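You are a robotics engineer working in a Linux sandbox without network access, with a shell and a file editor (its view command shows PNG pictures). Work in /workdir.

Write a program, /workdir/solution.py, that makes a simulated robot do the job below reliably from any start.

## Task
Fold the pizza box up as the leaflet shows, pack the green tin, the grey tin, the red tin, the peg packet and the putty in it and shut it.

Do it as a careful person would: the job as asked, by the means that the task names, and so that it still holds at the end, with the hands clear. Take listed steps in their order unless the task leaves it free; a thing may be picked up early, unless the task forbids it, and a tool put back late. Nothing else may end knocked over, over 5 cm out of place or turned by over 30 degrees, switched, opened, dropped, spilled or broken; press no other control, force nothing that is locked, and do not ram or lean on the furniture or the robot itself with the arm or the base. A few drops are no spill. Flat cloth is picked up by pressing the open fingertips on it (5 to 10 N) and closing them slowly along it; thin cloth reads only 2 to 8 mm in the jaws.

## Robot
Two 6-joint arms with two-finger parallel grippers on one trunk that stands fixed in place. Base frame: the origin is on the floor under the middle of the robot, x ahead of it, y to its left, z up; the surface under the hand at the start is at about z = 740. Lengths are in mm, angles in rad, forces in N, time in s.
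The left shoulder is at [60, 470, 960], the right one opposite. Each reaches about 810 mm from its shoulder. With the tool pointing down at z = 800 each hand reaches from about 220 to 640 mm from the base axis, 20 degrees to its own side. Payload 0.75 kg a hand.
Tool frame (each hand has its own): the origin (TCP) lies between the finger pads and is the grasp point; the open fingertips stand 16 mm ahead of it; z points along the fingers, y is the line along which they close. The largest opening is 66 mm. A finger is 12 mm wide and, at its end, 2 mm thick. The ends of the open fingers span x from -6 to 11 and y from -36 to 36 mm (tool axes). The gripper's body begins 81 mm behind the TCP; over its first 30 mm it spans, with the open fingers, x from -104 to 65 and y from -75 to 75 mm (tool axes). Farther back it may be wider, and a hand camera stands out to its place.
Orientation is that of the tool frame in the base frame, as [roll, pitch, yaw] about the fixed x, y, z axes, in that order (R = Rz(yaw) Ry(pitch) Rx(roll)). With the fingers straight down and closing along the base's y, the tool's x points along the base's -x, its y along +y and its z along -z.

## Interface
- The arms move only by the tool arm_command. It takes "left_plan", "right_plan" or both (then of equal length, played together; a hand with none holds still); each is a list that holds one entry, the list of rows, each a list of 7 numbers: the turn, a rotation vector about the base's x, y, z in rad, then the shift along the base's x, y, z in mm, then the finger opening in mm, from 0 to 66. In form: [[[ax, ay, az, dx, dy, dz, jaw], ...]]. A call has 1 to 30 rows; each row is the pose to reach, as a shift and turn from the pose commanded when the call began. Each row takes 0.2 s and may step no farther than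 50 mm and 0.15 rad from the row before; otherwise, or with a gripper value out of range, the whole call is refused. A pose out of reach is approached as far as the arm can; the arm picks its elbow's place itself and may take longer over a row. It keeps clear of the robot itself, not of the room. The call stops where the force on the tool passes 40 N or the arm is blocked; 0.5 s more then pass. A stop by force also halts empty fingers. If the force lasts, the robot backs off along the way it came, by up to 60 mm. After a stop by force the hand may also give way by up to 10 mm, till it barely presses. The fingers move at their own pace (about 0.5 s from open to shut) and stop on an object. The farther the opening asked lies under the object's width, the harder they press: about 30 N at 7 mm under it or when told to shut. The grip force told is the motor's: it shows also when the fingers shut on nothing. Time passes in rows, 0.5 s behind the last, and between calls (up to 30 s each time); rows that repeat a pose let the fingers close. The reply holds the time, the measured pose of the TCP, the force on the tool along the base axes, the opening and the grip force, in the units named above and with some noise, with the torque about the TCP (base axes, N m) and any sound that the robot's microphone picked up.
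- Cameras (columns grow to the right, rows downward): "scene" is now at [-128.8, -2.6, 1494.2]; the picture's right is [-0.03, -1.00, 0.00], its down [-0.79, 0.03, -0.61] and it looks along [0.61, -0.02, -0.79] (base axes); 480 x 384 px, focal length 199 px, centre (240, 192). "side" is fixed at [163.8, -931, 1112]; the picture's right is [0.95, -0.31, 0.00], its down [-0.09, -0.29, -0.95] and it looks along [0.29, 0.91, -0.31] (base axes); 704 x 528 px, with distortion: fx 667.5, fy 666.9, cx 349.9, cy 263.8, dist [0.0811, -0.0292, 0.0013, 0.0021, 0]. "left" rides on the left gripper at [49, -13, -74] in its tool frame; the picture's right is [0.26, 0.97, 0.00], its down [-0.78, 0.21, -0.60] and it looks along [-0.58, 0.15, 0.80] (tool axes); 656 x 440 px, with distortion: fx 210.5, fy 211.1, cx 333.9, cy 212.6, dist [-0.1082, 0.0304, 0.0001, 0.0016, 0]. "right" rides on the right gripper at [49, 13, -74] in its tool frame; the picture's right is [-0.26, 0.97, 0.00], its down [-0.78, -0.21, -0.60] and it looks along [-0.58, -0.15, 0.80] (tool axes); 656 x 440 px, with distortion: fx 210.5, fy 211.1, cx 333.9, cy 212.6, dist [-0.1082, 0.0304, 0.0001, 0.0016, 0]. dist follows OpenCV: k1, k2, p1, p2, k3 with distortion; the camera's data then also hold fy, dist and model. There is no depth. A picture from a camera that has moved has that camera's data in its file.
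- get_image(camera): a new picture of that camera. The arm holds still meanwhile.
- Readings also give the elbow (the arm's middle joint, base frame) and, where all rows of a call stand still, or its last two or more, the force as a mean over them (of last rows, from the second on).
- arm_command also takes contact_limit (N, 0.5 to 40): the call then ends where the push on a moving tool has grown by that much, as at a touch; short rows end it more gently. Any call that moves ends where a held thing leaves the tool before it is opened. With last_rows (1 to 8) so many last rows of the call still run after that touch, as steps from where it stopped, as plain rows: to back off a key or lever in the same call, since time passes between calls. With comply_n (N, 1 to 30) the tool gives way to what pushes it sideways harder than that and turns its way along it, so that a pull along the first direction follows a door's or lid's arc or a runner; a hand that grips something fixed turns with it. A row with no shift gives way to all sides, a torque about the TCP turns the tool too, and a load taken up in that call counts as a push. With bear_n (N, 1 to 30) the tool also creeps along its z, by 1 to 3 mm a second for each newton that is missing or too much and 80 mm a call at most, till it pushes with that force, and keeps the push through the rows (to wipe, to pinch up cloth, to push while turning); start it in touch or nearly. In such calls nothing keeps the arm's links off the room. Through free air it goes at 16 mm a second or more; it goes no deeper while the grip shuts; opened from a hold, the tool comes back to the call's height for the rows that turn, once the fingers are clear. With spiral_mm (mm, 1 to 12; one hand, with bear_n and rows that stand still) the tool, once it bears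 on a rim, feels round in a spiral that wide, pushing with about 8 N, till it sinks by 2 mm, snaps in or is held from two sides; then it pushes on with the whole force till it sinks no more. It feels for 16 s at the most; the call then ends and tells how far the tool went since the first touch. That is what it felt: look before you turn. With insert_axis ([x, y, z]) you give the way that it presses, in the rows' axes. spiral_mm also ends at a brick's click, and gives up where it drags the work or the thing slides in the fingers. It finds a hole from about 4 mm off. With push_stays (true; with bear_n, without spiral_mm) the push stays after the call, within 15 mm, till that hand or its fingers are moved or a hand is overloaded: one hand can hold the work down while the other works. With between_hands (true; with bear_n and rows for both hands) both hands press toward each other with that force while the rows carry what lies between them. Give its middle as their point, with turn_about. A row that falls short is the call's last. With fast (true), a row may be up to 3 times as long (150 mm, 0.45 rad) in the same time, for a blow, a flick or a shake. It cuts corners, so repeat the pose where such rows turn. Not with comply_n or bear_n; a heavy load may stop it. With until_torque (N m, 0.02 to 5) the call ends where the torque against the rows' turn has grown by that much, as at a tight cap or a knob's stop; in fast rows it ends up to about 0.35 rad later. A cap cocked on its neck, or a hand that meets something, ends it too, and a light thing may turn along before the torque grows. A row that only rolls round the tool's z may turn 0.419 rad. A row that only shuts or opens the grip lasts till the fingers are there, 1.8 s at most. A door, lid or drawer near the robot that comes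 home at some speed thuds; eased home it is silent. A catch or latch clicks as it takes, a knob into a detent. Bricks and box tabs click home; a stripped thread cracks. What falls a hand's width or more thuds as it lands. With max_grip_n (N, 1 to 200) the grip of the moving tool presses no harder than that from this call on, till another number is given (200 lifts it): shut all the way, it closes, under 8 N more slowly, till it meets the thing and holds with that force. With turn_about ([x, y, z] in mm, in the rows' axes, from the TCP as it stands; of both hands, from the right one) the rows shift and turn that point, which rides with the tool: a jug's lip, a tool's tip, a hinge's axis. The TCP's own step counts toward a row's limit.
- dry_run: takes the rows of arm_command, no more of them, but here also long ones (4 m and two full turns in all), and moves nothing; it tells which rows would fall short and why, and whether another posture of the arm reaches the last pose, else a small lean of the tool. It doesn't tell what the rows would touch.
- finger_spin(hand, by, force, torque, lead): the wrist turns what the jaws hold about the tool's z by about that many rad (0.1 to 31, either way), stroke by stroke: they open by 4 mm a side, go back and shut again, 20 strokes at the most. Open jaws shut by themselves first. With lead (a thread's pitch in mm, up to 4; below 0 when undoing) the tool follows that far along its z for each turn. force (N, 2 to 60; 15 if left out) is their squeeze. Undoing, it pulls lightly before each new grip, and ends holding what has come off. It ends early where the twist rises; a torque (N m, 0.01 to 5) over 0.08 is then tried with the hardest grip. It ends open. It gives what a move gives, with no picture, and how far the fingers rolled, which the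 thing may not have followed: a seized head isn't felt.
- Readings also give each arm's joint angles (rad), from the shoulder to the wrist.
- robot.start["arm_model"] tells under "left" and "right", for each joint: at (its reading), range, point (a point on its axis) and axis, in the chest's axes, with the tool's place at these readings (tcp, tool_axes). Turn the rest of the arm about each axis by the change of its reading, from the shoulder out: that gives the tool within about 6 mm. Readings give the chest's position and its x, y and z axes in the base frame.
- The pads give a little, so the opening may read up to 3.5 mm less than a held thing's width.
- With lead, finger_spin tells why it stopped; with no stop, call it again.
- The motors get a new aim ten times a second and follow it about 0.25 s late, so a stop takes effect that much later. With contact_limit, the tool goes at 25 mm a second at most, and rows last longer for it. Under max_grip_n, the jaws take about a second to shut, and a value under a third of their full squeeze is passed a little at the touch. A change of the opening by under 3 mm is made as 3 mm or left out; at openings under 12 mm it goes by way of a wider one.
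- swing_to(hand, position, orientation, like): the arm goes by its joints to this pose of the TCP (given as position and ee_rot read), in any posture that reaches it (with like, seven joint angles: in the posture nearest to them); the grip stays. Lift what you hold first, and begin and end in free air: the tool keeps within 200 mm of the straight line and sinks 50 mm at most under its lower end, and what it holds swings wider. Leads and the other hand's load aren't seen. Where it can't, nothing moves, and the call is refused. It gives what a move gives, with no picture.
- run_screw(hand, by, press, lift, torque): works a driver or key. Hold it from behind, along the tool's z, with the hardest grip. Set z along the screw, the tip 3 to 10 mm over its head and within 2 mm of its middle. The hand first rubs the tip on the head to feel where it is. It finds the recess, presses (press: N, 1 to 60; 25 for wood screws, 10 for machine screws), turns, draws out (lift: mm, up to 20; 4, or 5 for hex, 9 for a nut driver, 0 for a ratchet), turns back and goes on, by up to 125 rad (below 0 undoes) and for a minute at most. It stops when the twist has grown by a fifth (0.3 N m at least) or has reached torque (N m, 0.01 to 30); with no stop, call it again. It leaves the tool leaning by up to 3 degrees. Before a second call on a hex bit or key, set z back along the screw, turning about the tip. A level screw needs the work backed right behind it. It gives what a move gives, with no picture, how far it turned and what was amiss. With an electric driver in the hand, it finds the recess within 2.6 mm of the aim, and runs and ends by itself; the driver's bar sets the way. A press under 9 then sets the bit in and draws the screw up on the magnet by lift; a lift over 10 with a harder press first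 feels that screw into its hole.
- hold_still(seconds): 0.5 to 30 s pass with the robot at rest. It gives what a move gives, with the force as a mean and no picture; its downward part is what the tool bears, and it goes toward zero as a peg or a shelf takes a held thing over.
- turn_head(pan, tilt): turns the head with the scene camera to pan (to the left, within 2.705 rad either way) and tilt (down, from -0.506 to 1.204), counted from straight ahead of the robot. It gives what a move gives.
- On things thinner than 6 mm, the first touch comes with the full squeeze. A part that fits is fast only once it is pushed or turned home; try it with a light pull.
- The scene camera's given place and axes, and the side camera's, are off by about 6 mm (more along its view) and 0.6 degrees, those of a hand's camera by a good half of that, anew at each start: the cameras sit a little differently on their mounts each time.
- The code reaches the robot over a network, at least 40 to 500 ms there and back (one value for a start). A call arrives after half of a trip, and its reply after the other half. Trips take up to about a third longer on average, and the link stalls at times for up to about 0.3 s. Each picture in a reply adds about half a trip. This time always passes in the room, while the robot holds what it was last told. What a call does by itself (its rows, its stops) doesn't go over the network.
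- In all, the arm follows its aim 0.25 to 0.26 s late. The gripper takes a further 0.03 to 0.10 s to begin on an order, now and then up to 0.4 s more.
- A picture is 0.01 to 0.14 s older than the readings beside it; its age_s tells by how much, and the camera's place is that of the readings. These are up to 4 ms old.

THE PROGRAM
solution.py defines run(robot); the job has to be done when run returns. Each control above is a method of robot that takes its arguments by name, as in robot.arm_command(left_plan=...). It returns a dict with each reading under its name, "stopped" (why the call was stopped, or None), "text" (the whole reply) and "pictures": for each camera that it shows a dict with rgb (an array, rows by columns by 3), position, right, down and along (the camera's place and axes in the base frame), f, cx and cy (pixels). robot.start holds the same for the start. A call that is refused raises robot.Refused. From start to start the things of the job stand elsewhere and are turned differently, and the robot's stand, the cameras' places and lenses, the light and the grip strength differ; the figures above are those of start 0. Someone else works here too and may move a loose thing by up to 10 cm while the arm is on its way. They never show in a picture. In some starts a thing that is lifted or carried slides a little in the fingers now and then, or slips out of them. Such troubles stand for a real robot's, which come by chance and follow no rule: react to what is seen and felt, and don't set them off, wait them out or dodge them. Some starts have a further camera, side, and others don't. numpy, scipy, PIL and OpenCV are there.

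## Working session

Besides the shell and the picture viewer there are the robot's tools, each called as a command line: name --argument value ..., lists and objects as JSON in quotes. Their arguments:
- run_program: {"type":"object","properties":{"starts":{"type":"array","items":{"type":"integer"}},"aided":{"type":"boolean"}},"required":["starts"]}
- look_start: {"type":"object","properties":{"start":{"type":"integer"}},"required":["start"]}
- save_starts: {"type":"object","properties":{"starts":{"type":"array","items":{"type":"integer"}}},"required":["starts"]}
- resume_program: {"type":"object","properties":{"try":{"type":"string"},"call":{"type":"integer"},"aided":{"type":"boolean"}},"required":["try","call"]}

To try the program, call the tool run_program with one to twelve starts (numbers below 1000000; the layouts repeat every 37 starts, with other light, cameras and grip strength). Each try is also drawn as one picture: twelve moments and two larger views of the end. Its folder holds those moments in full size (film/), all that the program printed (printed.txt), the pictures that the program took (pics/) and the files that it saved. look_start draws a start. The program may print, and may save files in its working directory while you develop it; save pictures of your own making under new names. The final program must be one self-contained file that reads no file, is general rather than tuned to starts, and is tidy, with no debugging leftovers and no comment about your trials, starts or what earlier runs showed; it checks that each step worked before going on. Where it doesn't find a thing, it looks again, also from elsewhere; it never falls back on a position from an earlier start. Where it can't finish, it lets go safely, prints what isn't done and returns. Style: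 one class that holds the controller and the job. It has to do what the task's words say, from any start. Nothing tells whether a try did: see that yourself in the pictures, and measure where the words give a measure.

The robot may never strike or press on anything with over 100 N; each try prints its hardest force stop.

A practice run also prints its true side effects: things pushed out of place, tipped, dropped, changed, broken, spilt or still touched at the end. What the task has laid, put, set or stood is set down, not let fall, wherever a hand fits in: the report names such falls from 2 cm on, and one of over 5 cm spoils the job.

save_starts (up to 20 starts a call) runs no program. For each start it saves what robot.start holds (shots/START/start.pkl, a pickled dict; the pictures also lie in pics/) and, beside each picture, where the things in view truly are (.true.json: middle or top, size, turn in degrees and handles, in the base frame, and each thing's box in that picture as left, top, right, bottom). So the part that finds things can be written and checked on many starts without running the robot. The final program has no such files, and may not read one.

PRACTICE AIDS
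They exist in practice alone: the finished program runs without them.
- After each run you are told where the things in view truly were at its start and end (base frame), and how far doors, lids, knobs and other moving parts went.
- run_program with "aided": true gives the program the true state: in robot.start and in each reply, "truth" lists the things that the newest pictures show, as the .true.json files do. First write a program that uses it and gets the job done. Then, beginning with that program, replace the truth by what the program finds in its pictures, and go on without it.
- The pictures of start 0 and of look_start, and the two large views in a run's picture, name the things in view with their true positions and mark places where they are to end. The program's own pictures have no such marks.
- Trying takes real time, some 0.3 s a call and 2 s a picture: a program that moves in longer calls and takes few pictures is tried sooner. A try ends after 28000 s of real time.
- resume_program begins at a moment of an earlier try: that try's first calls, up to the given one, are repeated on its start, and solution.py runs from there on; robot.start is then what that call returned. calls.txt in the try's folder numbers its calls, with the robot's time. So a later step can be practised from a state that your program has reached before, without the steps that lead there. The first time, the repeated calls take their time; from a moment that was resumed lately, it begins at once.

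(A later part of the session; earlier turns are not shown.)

```bash
cd /workdir; cat src/30_vision.py; cat dev/devkit.py; cat dev/dry.py; cat dev/at.py; cat o; cat solution.py
```

```text
    # ------------------------------------------------------------ seeing
    def make_view(self, name, picture):
        colour = cv2.GaussianBlur(np.asarray(picture["rgb"], np.float32), (0, 0), 0.7)
        total = colour.sum(2)
        tan = (colour[..., 0] - colour[..., 2]) / (total + 20)
        dark = ((total < 0.5 * np.percentile(total, 90)) & (tan < 0.1)).astype(np.uint8)
        dark = cv2.dilate(cv2.morphologyEx(dark, cv2.MORPH_OPEN, np.ones((7, 7))), np.ones((7, 7)))
        left, _, right = np.linalg.svd(np.c_[picture["right"], picture["down"], picture["along"]])
        told = pose(left @ right, picture["position"])
        joints = None
        if name in HANDS:
            joints = self.nominal_joints(name, told @ inverse(camera_mount(name)))
        return SimpleNamespace(
            name=name, colour=colour, light=total / 3, tan=tan, dark=dark.astype(np.float32),
            told=told, joints=joints, dist=np.array(picture.get("dist", np.zeros(5)), float),
            lens=np.array([[picture["f"], 0, picture["cx"]],
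                           [0, picture.get("fy", picture["f"]), picture["cy"]], [0, 0, 1]], float))

    def look(self, name):
        return self.make_view(name, self.robot.get_image(camera=name)["pictures"][name])

    def camera(self, view):
        """The calibrated pose of the camera when it took this view."""
        error = self.errors[view.name]
        mount = pose(turn(error[-3:]), error[-6:-3])
        if view.name in HANDS:
            return self.tip_at(view.name, view.joints) @ camera_mount(view.name) @ mount
        return view.told @ mount

    def box(self):
        return on_table(self.place)

    def find_blank(self, views):
        """Match the blank's shape against a plan view of card colour; tell how well it fits."""
        cell = 5.0
        x, y = np.meshgrid(np.arange(-150, 900, cell), np.arange(-750, 750, cell), indexing="ij")
        grid = np.stack([x, y, np.full_like(x, TABLE_Z + CARD)], axis=-1)
        votes, weights = np.zeros_like(x), np.zeros_like(x)
        for view in views:
            pixels, seen = project(view, self.camera(view), grid)
            seen &= (sample(view.dark, pixels) < 0.5) & (x > STAND_X - 40)
            tan = sample(view.tan, pixels)
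            table = seen & (x < 620) & (np.abs(y + 100) < 300)
            if table.sum() > 500:
                white, card = np.percentile(tan[table], [15, 85])
                weight = seen * (0.3 if view.name in HANDS else 1.0)
                votes += weight * np.clip((tan - white) / max(card - white, 0.08) * 4 - 2.6, -1, 1)
                weights += weight
        plan = (votes / np.maximum(weights, 0.5)).astype(np.float32)
        span = np.arange(-84, 85) * cell
        local = np.stack(np.meshgrid(span, span, indexing="ij"), axis=-1)
        inside = on_blank(local).astype(np.float32)
        shape = 2.5 * inside - 1.5 * cv2.dilate(inside, np.ones((13, 13)))
        best = -np.inf
        for degrees in range(-60, 61, 2):
            spin = cv2.getRotationMatrix2D((84, 84), degrees, 1)
            score = cv2.matchTemplate(plan, cv2.warpAffine(shape, spin, shape.shape), cv2.TM_CCORR)
            if score.max() > best:
                best = score.max()
                i, j = np.unravel_index(score.argmax(), score.shape)
                self.place = np.array([x[i + 84, 0], y[0, j + 84], np.radians(degrees)])
        return best / inside.sum()

    def blank_edges(self, view, reach):
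        """Points of the flat blank's rim (box frame), where the view shows them, and normals."""
        camera = inverse(self.box()) @ self.camera(view)
        points, normals = BLANK_RIM[0].copy(), BLANK_RIM[1]
        points[:, 2] = np.where(((camera[:3, 3] - points) * normals).sum(1) > 0, 0.0, CARD)
        pixels, across, seen = image_normals(view, camera, points, normals,
                                             np.cross(normals, (0, 0, 1)))
        points, pixels, across = points[seen], pixels[seen], across[seen]
        offsets = np.arange(-reach - 3, reach + 3.01, 0.5)
        line = pixels[:, None] + across[:, None] * offsets[:, None]
        tan = sample(view.tan, line)
        strength = (tan[:, :-4] - tan[:, 4:]) * (sample(view.dark, line)[:, 2:-2] < 0.5)
        offset, peak = strongest_step(strength, offsets[2:-2], reach)
        good = peak > 0.035
        return points[good], (pixels + across * offset[:, None])[good], across[good]

    def fingertip_pixels(self, views):
        """The corners of the two open fingertips, which stay dark in all views of a hand."""
        bright = np.percentile([view.colour.max(2) for view in views], 75, axis=0)
        expected = project(views[0], camera_mount(views[0].name), TIP_CORNERS)[0]
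        corners = []
        for (column, row), side in zip((expected - 25).astype(int), (-1, 1)):
            patch = cv2.resize(bright[row:row + 50, column:column + 50], None, fx=4, fy=4,
                               interpolation=cv2.INTER_CUBIC)
            dark = patch < np.percentile(patch, [3, 70]).mean()
            _, labels, stats, _ = cv2.connectedComponentsWithStats(dark.astype(np.uint8))
            ys, xs = np.nonzero(labels == 1 + stats[1:, cv2.CC_STAT_AREA].argmax())
            k = np.argmin(ys + 0.5 * side * xs)
            corners.append([column + (xs[k] - 1.5) / 4, row + (ys[k] - 2.5) / 4])
        return np.array(corners)

    def calibrate(self, views):
        """Fit the arms' and cameras' errors and the blank's place to the blank's rim in all
        views; return for each camera the number of rim points that fit and their share."""
        names = list(self.errors)
        spread = np.concatenate([ARM_SPREAD if n in HANDS else CAMERA_SPREAD for n in names]
                                + [[200, 200, 1]])
        values = np.concatenate([self.errors[n] for n in names] + [self.place])
        ends = np.cumsum([len(self.errors[n]) for n in names])
        *parts, self.place = np.split(values, ends)
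        self.errors = dict(zip(names, parts))
        *slots, place_slots = np.split(np.arange(len(values)), ends)
        slots = dict(zip(names, slots))
        prior = np.r_[np.zeros(ends[-1]), self.place]
        own = {hand: [view for view in views if view.name == hand] for hand in HANDS}
        corners = {hand: self.fingertip_pixels(own[hand]) for hand in HANDS}

        def rim_misfit(view, points, pixels, across):
            shown = project(view, inverse(self.box()) @ self.camera(view), points)[0]
            return ((shown - pixels) * across).sum(1)

        def tip_misfit(view):
            mount = inverse(self.tip_at(view.name, view.joints)) @ self.camera(view)
            return (project(view, mount, TIP_CORNERS)[0] - corners[view.name]).ravel()

        for reach in (30, 20, 12, 7, 4, 3, 3):
            terms = [(rim_misfit, (view, *self.blank_edges(
                view, max(3, reach / 4) if view.name == "scene" else reach)), 1.0, reach / 4)
                for view in views]
            terms += [(tip_misfit, (own[hand][0],), 10.0, reach) for hand in HANDS]
            for _ in range(3):
                normal = np.diag(reach / 3 / spread ** 2)
                slope = normal @ (values - prior)
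                for misfit, args, weight, scale in terms:
                    free = np.r_[slots[args[0].name], place_slots]
                    residual, columns = misfit(*args), []
                    for k in free:
                        values[k] += spread[k] * 1e-4
                        columns.append((misfit(*args) - residual) / (spread[k] * 1e-4))
                        values[k] -= spread[k] * 1e-4
                    jacobian = np.array(columns)
                    weighted = jacobian * weight / (1 + (residual / scale) ** 2) ** 1.5
                    normal[np.ix_(free, free)] += weighted @ jacobian.T
                    slope[free] += weighted @ residual
                values -= np.linalg.solve(normal, slope)
        fits = {name: np.concatenate([np.abs(misfit(*args)) < 1 for misfit, args, _, _ in terms
                                      if args[0].name == name]) for name in HANDS}
        return {name: (int(fit.sum()), float(fit.mean())) for name, fit in fits.items()}

    def survey(self):
        """Find the blank, look at it from several postures and calibrate both arms on it."""
        views = [self.make_view(*item) for item in self.robot.start["pictures"].items()]
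        self.find_blank(views)
        for hand in HANDS:
            self.swing(hand, shifted(self.tip(hand), (0, 0, -30)))
        stations = (  # v of each hand, then u, height, yaw and leans, mirrored for the right hand
            (110, -230, -10, 190, 0, -12, 10), (190, -120, 40, 130, -80, 0, 25),
            (50, -290, 70, 140, -150, 12, 30), (150, -200, 90, 90, -60, -25, 35),
            (30, -300, 0, 100, 40, -20, 25), (180, -130, -20, 120, -30, 18, 15))
        for v_left, v_right, u, height, yaw, lean_u, lean_v in stations:
            goals = {}
            for (hand, s), v in zip(HANDS.items(), (v_left, v_right)):
                position = apply(self.box(), (u, v, height))
                position[0] = max(position[0], STAND_X + 100)
                goals[hand] = self.reachable(hand, tool(position, s * yaw, lean_u, s * lean_v))
            self.move({hand: [goal, goal] for hand, goal in goals.items()})
            views += [self.look(hand) for hand in HANDS]
        self.find_blank(views)
        return self.calibrate(views), views

"""dev harness: builds the program from src/, adds logging + checkpoints."""
import glob, pickle, os, time, json, sys, traceback
SRC=''.join(open(f).read() for f in sorted(glob.glob('/workdir/src/*.py')))
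_p=f'/tmp/built_{os.getpid()}.py'; open(_p,'w').write(SRC)
exec(compile(SRC,_p,'exec'))
np.set_printoptions(suppress=True,linewidth=200,precision=1)
TN={'front wall':'front','wall top':'top','inner wall':'inner','back wall':'back','lid':'lid','lid flap':'flap'}
for a,b in(('left','far'),('right','near')):
    TN.update({a+' side':b+' side',a+' front ear':b+' front ear',a+' back ear':b+' back ear',a+' lid wing':b+' wing'})
SH={n:''.join(w[0] for w in n.split()).upper() if ' ' in n else n for n in PANELS}
def tangles(truth): return {TN[t['name'][10:]]:t['now'] for t in truth or [] if t['name'][10:] in TN and 'now' in t}
def tstr(truth):
    b=[t for t in truth or [] if t['name']=='pizza box']
    s='box %.0f %.0f %.0f y%.0f t%s '%(*b[0]['centre'],(b[0]['yaw'])%360-180,b[0]['tilt']) if b else ''
    return s+' '.join('%s=%.*f'%(SH[n],abs(a)<10,a) for n,a in sorted(tangles(truth).items()) if abs(a)>=.3)
class Spy:
    def __init__(s,robot,n=0): s._r=robot; s.Refused=robot.Refused; s.start=robot.start; s.n=n; s.log=[]; s.truth=robot.start.get('truth'); s.job=None
    def __getattr__(s,name):
        def f(**kw):
            s.n+=1; r=getattr(s._r,name)(**kw); s.truth=r.get('truth')
            s.log.append((s.n,name,kw,{k:v for k,v in r.items() if k!='pictures'},s.job.state() if s.job else None))
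            if r.get('stopped'): print('  !! call',s.n,'stopped:',r['stopped'])
            for k in r:
                if not k.startswith(('left','right','chest','head','stop')) and k not in('stopped','text','time','truth','pictures','taken'): print('  ** call',s.n,k,r[k])
            return r
        return f
class Dev(PizzaBoxJob):
    def __init__(s,robot):
        s.t0=time.time()
        if robot.start['time']>0.01:
            path=open('/workdir/dev/resume.txt').read().strip(); d=pickle.load(open(path,'rb'))
            s.robot=Spy(robot,d.pop('_n')); s.__dict__.update(d); s.reply=robot.start if 'left_position' in robot.start else d['reply']; s.resumed=True
        else: super().__init__(Spy(robot)); s.resumed=False
        s.robot.job=s
        for a in s.arms.values(): a.__dict__.setdefault('push',np.zeros(3))
    def state(s): return pickle.dumps(dict({k:v for k,v in s.__dict__.items() if k not in('robot','t0','reply')},_n=s.robot.n,reply={k:v for k,v in s.reply.items() if k!='pictures'}))
    def check(s,name):
        s.reply=s.robot.hold_still(seconds=.5); open(f'ck_{name}.pkl','wb').write(s.state()); print('CHECKPOINT',name,'call',s.robot.n,'t',s.reply['time'],'real',round(time.time()-s.t0))
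    def err(s,h): return s.box()[:3,:3].T@(s.tip(h)[:3,3]-s.aim(h)[:3,3])
    def say(s,tag,*hands,pics=()):
        for c in pics: s.look(c)
        print(f'[{s.robot.n}] {tag}',*[f"{h[0].upper()} {apply(inverse(s.box()),s.tip(h)[:3,3])} e{s.err(h)} g{s.reply[h+'_finger_gap']:.0f} f{np.round(s.reply[h+'_wrist_force']).astype(int)}" for h in hands],'|',tstr(s.robot.truth))
    def bm(s,speed=150,jaws=None,fl=(0,0,0),fr=(0,0,0),**paths): return s.move({h:s.box()@np.array(p) for h,p in paths.items()},speed,jaws,dict(left=np.array(fl,float)@s.box()[:3,:3].T,right=np.array(fr,float)@s.box()[:3,:3].T))
def harness(robot,fn):
    j=Dev(robot); so=sys.stdout; sys.stdout=open('out.txt','w',buffering=1)
    open('built.py','w').write(SRC)
    try: fn(j)
    except Exception: traceback.print_exc(file=sys.stdout)
    finally: pickle.dump(j.robot.log,open('log.pkl','wb')); print('real',round(time.time()-j.t0)); sys.stdout=so
def loadpic(path):
    p=json.load(open(path[:-4]+'.json')); p['rgb']=cv2.imread(path)[:,:,::-1].copy(); return p

def finger(T,x,y): return T@pose(None,(-x,-y,0))
def cs(a): return np.cos(np.radians(a))
def sn(a): return np.sin(np.radians(a))
"""dry.py : run solution.exp on a fake robot from the resume checkpoint (reach check only)"""
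import sys; sys.path.insert(0,'/workdir'); sys.path.insert(0,'/workdir/dev')
import solution; from devkit import *
import io,contextlib
class Fake:
    Refused=Exception
    def __init__(s):
        d=pickle.load(open(open('/workdir/dev/resume.txt').read().strip(),'rb')); s.start=dict(d['reply']); s.rows=0
    def rep(s):
        r=dict(s.start)
        for h in HANDS:
            T=s.j.chain(h,s.j.arms[h].joints)[0]@pose(None,-TIP); r[h+'_position']=T[:3,3]; r[h+'_ee_rot']=Rotation.from_matrix(T[:3,:3]).as_euler('xyz'); r[h+'_finger_gap']=s.j.arms[h].jaw
        return r
    def arm_command(s,**k):
        s.rows+=2.5+max(len(v[0]) for n,v in k.items() if n.endswith('plan'))
        for n,v in k.items():
            if n.endswith('plan'):
                p=np.vstack([np.zeros(7),v[0]]); R=Rotation.from_rotvec(p[:,:3]); a=(R[1:]*R[:-1].inv()).magnitude().max(); d=np.linalg.norm(np.diff(p[:,3:6],axis=0),axis=1).max()
                if a>.15 or d>50: print('ROW TOO LONG',s.j.robot.n,n,a,d,file=sys.stderr)
        return s.rep()
    def hold_still(s,**k): return s.rep()
    def swing_to(s,**k): return s.rep()
Dev.state=lambda s:b""; Dev.check=lambda s,n:None
f=Fake(); j=Dev(f); f.j=j; j.look=lambda c:None
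worst={}
sl=j.slack
def slack(h,T):
    v=sl(h,T)
    if v<0 and v<worst.get((j.robot.n+1,h),(0,))[0]: worst[(j.robot.n+1,h)]=(v,j.joints_for(h,T),apply(inverse(j.box()),T[:3,3]))
    return 1
j.slack=slack
with contextlib.redirect_stdout(io.StringIO()): solution.exp(j)
np.set_printoptions(precision=2)
for k,v in worst.items(): print('SLACK',k,'%.2f'%v[0],v[1],v[2].round())
print('dry ok, robot time',round(f.rows*.2))
"""at.py run call : make the state after that call (from the log) the resume checkpoint"""
import sys,glob,pickle
run=sorted(glob.glob(f'/workdir/runs/{sys.argv[1]}*'))[0]; L=pickle.load(open(run+'/log.pkl','rb'))
e=[e for e in L if e[0]==int(sys.argv[2])][0]; d=pickle.loads(e[4]); assert 'left_position' in e[3],e[1]
d['reply']=e[3]; pickle.dump(d,open('/workdir/tmp/ck.pkl','wb')); open('/workdir/dev/resume.txt','w').write('/workdir/tmp/ck.pkl'); print('resume',run.split('/')[-1],e[0])
#!/bin/bash
n=${1:-$(ls /workdir/runs | tail -1 | cut -d_ -f1)}
for d in /workdir/runs/${n}*; do echo "== $d"; cat $d/out.txt; done
import sys; sys.path.insert(0,'/workdir/dev')
from devkit import *
def exp(j):
    C=lambda w,g:tool((99-g/2,60,w),-90,8,15)
    j.look('side')
    for g in(20,40,66):
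        j.bm(25,left=[C(33,g)]*2,jaws=dict(left=g)); j.say('g%d'%g,'left')
    j.bm(40,left=C(90,66)); j.say('rel','left')
    j.robot.hold_still(seconds=10); j.say('later')
    def E(u,v,w=33): return finger(tool((u,v,w),-90,8,15),0,-34)
    j.bm(left=[E(85,135,90),E(85,135)])
    j.bm(50,left=[E(97-38*sn(a),93+38*cs(a)) for a in(40,60,90,110,135,150)]); j.say('again','left')
    for a in(135,120,105,90,75,60,45):
        j.bm(30,left=E(97-38*sn(a),93+38*cs(a))); j.say(str(a),'left')
def run(robot): harness(robot,exp)
```

View /workdir/start0/pics/000_side.png

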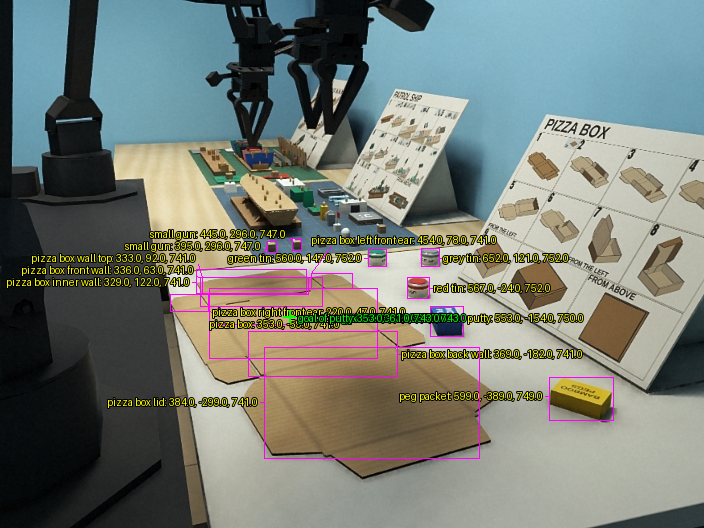

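```bash
cd /workdir; ls tmp pics shots | head -80; cat dev/sheet.py; python3 -c "
import json
d=json.load(open('shots/2/pics/'+sorted(f for f in __import__('os').listdir('shots/2/pics') if f.endswith('true.json'))[-1]))
print(json.dumps(d)[:5000])"
```

```text
pics:

shots:
0
1
10
11
12
13
14
15
16
17
18
19
2
3
4
5
6
7
8
9

tmp:
a.png
b.png
c.png
cal.pkl
cal.py
cal2.py
cal3.py
ck.pkl
fing.py
kp.py
kp2.py
kp3.py
leaf.py
mosaic.png
plan.py
rect.py
sag.py
sag2.py
sag3.py
sag_004_start1_left.pkl
sag_004_start1_right.pkl
sag_004_start3_left.pkl
sag_004_start3_right.pkl
sag_004_start4_left.pkl
sag_004_start4_right.pkl
tips.py
tips2.py
"""sheet.py run cam [first last] [cols] : contact sheet of a run's pictures, cropped round the box"""
import sys,glob,cv2,numpy as np,os
sys.path.insert(0,'/workdir/dev')
from lib0 import project,campose,loadpic
import pickle
run=sys.argv[1]; run=sorted(glob.glob('/workdir/runs/*'))[-1] if run=='-' else sorted(glob.glob(f'/workdir/runs/{run}*'))[0]
cams=sys.argv[2].split(','); sel=sys.argv[3] if len(sys.argv)>3 else '1-9999'; cols=int(sys.argv[4]) if len(sys.argv)>4 else 4
vr=[float(x) for x in sys.argv[5].split(',')] if len(sys.argv)>5 else [-160,215,170]
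def want(n): return any(int(r.split('-')[0])<=n<=int(r.split('-')[-1]) for r in sel.split(','))
L=pickle.load(open(run+'/log.pkl','rb')); pics=[e for e in L if e[1]=='get_image']
fs=[f for f in sorted(glob.glob(run+'/pics/*.png'),key=lambda f:int(os.path.basename(f).split('_')[0]))][-len(pics):]
ims=[];W=int(os.environ.get('W',1500))//cols
for f,e in zip(fs,pics):
    c=e[2]['camera']
    if c not in cams or not want(e[0]): continue
    p=loadpic(f); im=p['rgb']
    if c in('side','scene'):
        x,y,a=pickle.loads(e[4])['place']; P=np.array([[x+u*np.cos(a)-v*np.sin(a),y+u*np.sin(a)+v*np.cos(a),740+w] for u in(-150,150) for v in vr[:2] for w in(0,vr[2])])
        uv=project(p,campose(p),P); lo=uv.min(0); hi=uv.max(0); c0=(lo+hi)/2; w=max(hi[0]-lo[0],(hi[1]-lo[1])*4/3)
        k=W/w; im=cv2.warpAffine(im,np.array([[k,0,W/2-k*c0[0]],[0,k,W*3/8-k*c0[1]]]),(W,W*3//4),flags=cv2.INTER_CUBIC)
    else: im=cv2.resize(im[:,35:621],(W,W*3//4),interpolation=cv2.INTER_AREA)
    im=np.ascontiguousarray((255*(im/255.)**.75).astype(np.uint8)); cv2.putText(im,f'{e[0]} {c}',(4,16),0,.55,(255,0,0),2); ims.append(im)
while len(ims)%cols: ims.append(ims[0]*0)
cv2.imwrite('/workdir/tmp/a.png',np.vstack([np.hstack(ims[i:i+cols]) for i in range(0,len(ims),cols)])[:,:,::-1])
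{"time_s": 0.0, "things": [{"name": "pizza box", "centre": [361.0, -26.0, 741.0], "size": [183.0, 193.0, 3.0], "yaw": -178.0, "tilt": 0, "foot_top_z": [740.0, 743.0], "box": [242, 257, 394, 334]}, {"name": "green tin", "centre": [562.0, 15.0, 752.0], "size": [33.0, 33.0, 24.0], "yaw": 104.0, "tilt": 0, "foot_top_z": [740.0, 764.0], "box": [417, 249, 438, 270]}, {"name": "pizza box inside", "top": [361.0, -28.0, 743.0], "size": [156.0, 156.0], "yaw": -178.0}, {"name": "grey tin", "centre": [579.0, 99.0, 752.0], "size": [33.0, 33.0, 24.0], "yaw": 154.0, "tilt": 0, "foot_top_z": [740.0, 764.0], "box": [408, 229, 429, 248]}, {"name": "red tin", "centre": [635.0, 72.0, 752.0], "size": [33.0, 33.0, 24.0], "yaw": 96.0, "tilt": 0, "foot_top_z": [740.0, 764.0], "box": [444, 231, 464, 251]}, {"name": "peg packet", "centre": [601.0, -87.0, 749.0], "size": [53.0, 36.0, 18.0], "yaw": 168.0, "tilt": 0, "foot_top_z": [740.0, 758.0], "box": [457, 275, 498, 298]}, {"name": "putty", "centre": [592.0, -183.0, 750.0], "size": [58.0, 34.0, 20.0], "yaw": 64.0, "tilt": 0, "foot_top_z": [740.0, 760.0], "box": [489, 300, 517, 336]}, {"name": "pizza box inner wall", "centre": [354.0, 156.0, 741.0], "handles": [[353.0, 175.0, 741.0]], "moves": "turns", "axis": [1.0, 0.04, 0.0], "pivot": [355.0, 130.0, 741.0], "now": -0.0, "shut_open": [90.0, 0.0], "box": [237, 233, 339, 257]}, {"name": "pizza box wall top", "centre": [355.0, 127.0, 741.0], "moves": "turns", "axis": [1.0, 0.04, 0.0], "pivot": [355.0, 124.0, 741.0], "now": -0.0, "shut_open": [90.0, 0.0], "box": [239, 244, 340, 259]}, {"name": "pizza box front wall", "centre": [356.0, 97.0, 741.0], "moves": "turns", "axis": [1.0, 0.04, 0.0], "pivot": [357.0, 71.0, 741.0], "now": -0.0, "shut_open": [90.0, 0.0], "box": [238, 245, 352, 273]}, {"name": "pizza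 box right front ear", "centre": [238.0, 92.0, 741.0], "handles": [[242.0, 114.0, 741.0]], "moves": "turns", "axis": [1.0, 0.04, 0.0], "pivot": [239.0, 62.0, 741.0], "now": -0.0, "shut_open": [90.0, 0.0], "box": [208, 258, 242, 277]}, {"name": "pizza box back wall", "centre": [366.0, -149.0, 741.0], "moves": "turns", "axis": [-1.0, -0.04, 0.0], "pivot": [365.0, -122.0, 741.0], "now": -0.0, "shut_open": [90.0, 0.0], "box": [266, 313, 408, 357]}, {"name": "pizza box right back ear", "centre": [248.0, -153.0, 741.0], "handles": [[254.0, -176.0, 741.0]], "moves": "turns", "axis": [-1.0, -0.04, 0.0], "pivot": [247.0, -124.0, 741.0], "now": 0.0, "shut_open": [90.0, 0.0], "box": [227, 333, 272, 364]}, {"name": "pizza box left front ear", "centre": [474.0, 101.0, 741.0], "handles": [[463.0, 124.0, 741.0]], "moves": "turns", "axis": [1.0, 0.04, 0.0], "pivot": [476.0, 72.0, 741.0], "now": -0.0, "shut_open": [90.0, 0.0], "box": [343, 241, 380, 258]}, {"name": "pizza box right side", "centre": [243.0, -31.0, 741.0], "moves": "turns", "axis": [-0.04, 1.0, 0.0], "pivot": [270.0, -30.0, 741.0], "now": 0.0, "shut_open": [90.0, 0.0], "box": [210, 273, 266, 341]}, {"name": "pizza box lid", "centre": [371.0, -267.0, 741.0], "moves": "turns", "axis": [-1.0, -0.04, 0.0], "pivot": [368.0, -175.0, 741.0], "now": 0.0, "shut_open": [90.0, 0.0], "box": [277, 332, 470, 455]}]}
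```

```bash
cd /workdir; cat tmp/plan.py | head -40; python3 - <<'E'
import json,glob,numpy as np
for s in range(20):
    T={}
    for f in glob.glob(f'shots/{s}/pics/*.true.json'):
        for t in json.load(open(f))['things']: T[t['name']]=t
    b=T['pizza box']; a=np.radians(b['yaw']%360-180); R=np.array([[np.cos(a),np.sin(a)],[-np.sin(a),np.cos(a)]])
    print(s,b['centre'][:2],round(np.degrees(a)),' '.join('%s(%d,%d|%d,%d)'%(n[:3],*T[n]['centre'][:2],*(R@(np.array(T[n]['centre'][:2])-b['centre'][:2]))) for n in('green tin','grey tin','red tin','peg packet','putty') if n in T))
E
```

```text
import sys; sys.path.insert(0,'/workdir/dev')
from devkit import *
ims=[]
for n in range(20):
    st=pickle.load(open(f'shots/{n}/start.pkl','rb')); j=PizzaBoxJob(SimpleNamespace(start=st))
    c=3.6; x,y=np.meshgrid(np.arange(860,100,-c),np.arange(620,-730,-c),indexing='ij'); g=np.stack([x,y,x*0+740],-1); im=np.zeros(g.shape)
    for cam in('side','scene'):
        v=j.make_view(cam,st['pictures'][cam]); p,seen=project(v,j.camera(v),g)
        col=np.stack([sample(v.colour[...,k],p) for k in range(3)],-1); seen&=(sample(v.dark,p)<.5)|(im.sum(-1)==0); im[seen]=col[seen]
    im=np.ascontiguousarray(im.clip(0,255).astype(np.uint8)); px=lambda P:np.c_[(620-P[:,1])/c,(860-P[:,0])/c].round().astype(np.int32)
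    for q in px(apply(on_table((395,-30,0)),BLANK_RIM[0])): im[q[1],q[0]]=(255,0,255)
    T={}
    for f in glob.glob(f'shots/{n}/pics/*.true.json'): T.update({t['name']:t for t in json.load(open(f))['things']})
    for k in('green tin','grey tin','red tin','peg packet','putty'):
        if k in T: cv2.circle(im,tuple(px(np.array([T[k]['centre']]))[0].tolist()),7,(255,0,0),1)
    cv2.putText(im,str(n),(3,16),0,.6,(255,255,0),2); ims.append(im)
cv2.imwrite('tmp/a.png',np.vstack([np.hstack(ims[i:i+4]) for i in range(0,20,4)])[...,::-1])
0 [353.0, -59.0] 8 gre(560,147|233,175) gre(652,121|321,136) red(567,-24|216,4) peg(599,-389|197,-361) put(553,-154|184,-121)
1 [308.0, 9.0] 0 gre(674,145|366,136) gre(573,90|265,81) red(562,-20|254,-29) peg(550,-162|242,-171) put(532,-234|224,-243)
2 [361.0, -26.0] 2 gre(562,15|202,33) gre(579,99|222,117) red(635,72|277,88) peg(601,-87|237,-69) put(592,-183|225,-164)
3 [341.0, 61.0] -23 gre(546,63|187,81) gre(630,233|198,271) red(460,296|17,262) peg(526,-8|197,8) put(527,-203|274,-170)
4 [295.0, 18.0] -8 gre(514,68|209,79) gre(646,242|316,270) red(486,257|155,263) peg(548,182|227,197) put(513,-231|250,-216)
5 [297.0, -53.0] -1 gre(491,86|191,142) gre(627,190|325,248) red(566,-123|270,-65) peg(510,6|211,62) put(506,-205|211,-148)
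6 [298.0, -21.0] -9 gre(472,-10|170,38) gre(556,36|245,96) red(474,190|140,235) peg(482,-193|208,-141) put(564,-38|265,24)
7 [335.0, -114.0] 16 gre(472,126|197,192) gre(440,195|186,268) red(584,170|317,204) peg(549,28|244,77) put(557,-185|193,-129)
8 [307.0, -32.0] 5 gre(512,142|219,155) gre(590,99|293,105) red(550,37|248,47) peg(568,-86|255,-76) put(561,-206|237,-195)
9 [310.0, 101.0] 5 gre(512,183|208,64) gre(507,-121|176,-238) red(677,233|377,99) peg(526,-18|204,-137) put(495,-277|151,-392)
10 [341.0, -76.0] -14 gre(652,214|231,356) gre(592,51|212,183) red(582,-50|227,83) peg(588,-257|283,-115) put(493,-308|203,-188)
11 [328.0, 127.0] -15 gre(499,35|188,-44) gre(699,255|325,219) red(552,81|228,13) peg(603,234|237,174) put(473,-82|194,-164)
12 [299.0, -45.0] -32 gre(675,161|209,373) gre(534,82|131,232) red(569,171|114,326) peg(525,-112|227,62) put(499,-227|266,-48)
13 [297.0, 11.0] 5 gre(621,206|339,166) gre(487,29|190,1) red(533,-41|230,-72) peg(551,-118|241,-150) put(557,-326|229,-358)
14 [378.0, 170.0] -17 gre(574,114|203,3) gre(693,249|278,167) red(511,-119|211,-237) peg(537,-22|208,-137) put(579,-140|282,-237)
15 [337.0, -9.0] -12 gre(527,163|150,207) gre(509,220|120,259) red(484,302|79,334) peg(575,-122|256,-61) put(514,-259|225,-207)
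16 [343.0, -145.0] 6 gre(596,126|279,243) gre(570,-59|234,61) red(450,110|133,242) peg(562,-138|218,-15) put(554,9|225,131)
17 [358.0, -39.0] 1 gre(574,63|217,98) gre(562,-160|201,-124) red(600,165|245,199) peg(591,-55|232,-20) put(576,-321|213,-285)
18 [298.0, 91.0] 21 gre(562,50|231,-132) gre(532,220|264,36) red(496,105|189,-57) peg(554,-25|197,-200) put(571,-157|165,-329)
19 [336.0, 38.0] 0 gre(530,88|194,50) gre(610,200|274,162) red(539,17|203,-21) peg(563,-156|227,-194) put(535,-39|199,-77)
```

```bash
cd /workdir; python3 - <<'E'
import cv2,glob,numpy as np
ims=[]
for s in (0,2,5,9,12,17):
    f=glob.glob(f'shots/{s}/pics/*scene.png')[0]; im=cv2.imread(f); ims.append((255*(im/255.)**.7).astype(np.uint8))
cv2.imwrite('tmp/a.png',np.vstack([np.hstack(ims[:3]),np.hstack(ims[3:])]))
E
```

```text
(no output)
```

View /workdir/tmp/a.png

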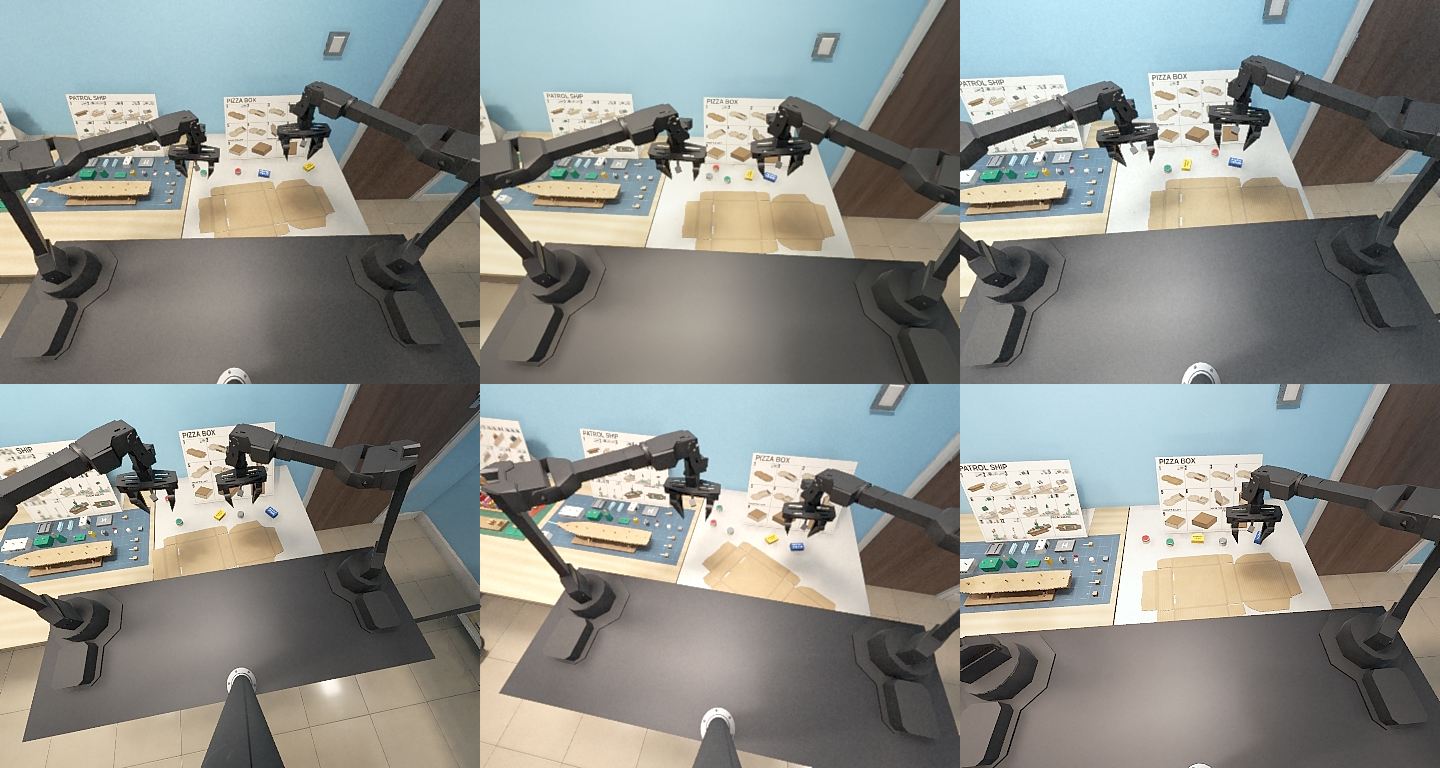

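```bash
cd /workdir; sed -e 's/for n in range(20)/for n in (16,7,10,5,14,11,9,12)/; s/c=3.6/c=2.6/; s/range(0,20,4)/range(0,8,2)/; s/ims\[i:i+4\]/ims[i:i+2]/; s/(395,-30,0)/(375,-60,0)/' tmp/plan.py > tmp/plan2.py; python3 tmp/plan2.py
```

```text
(no output)
```

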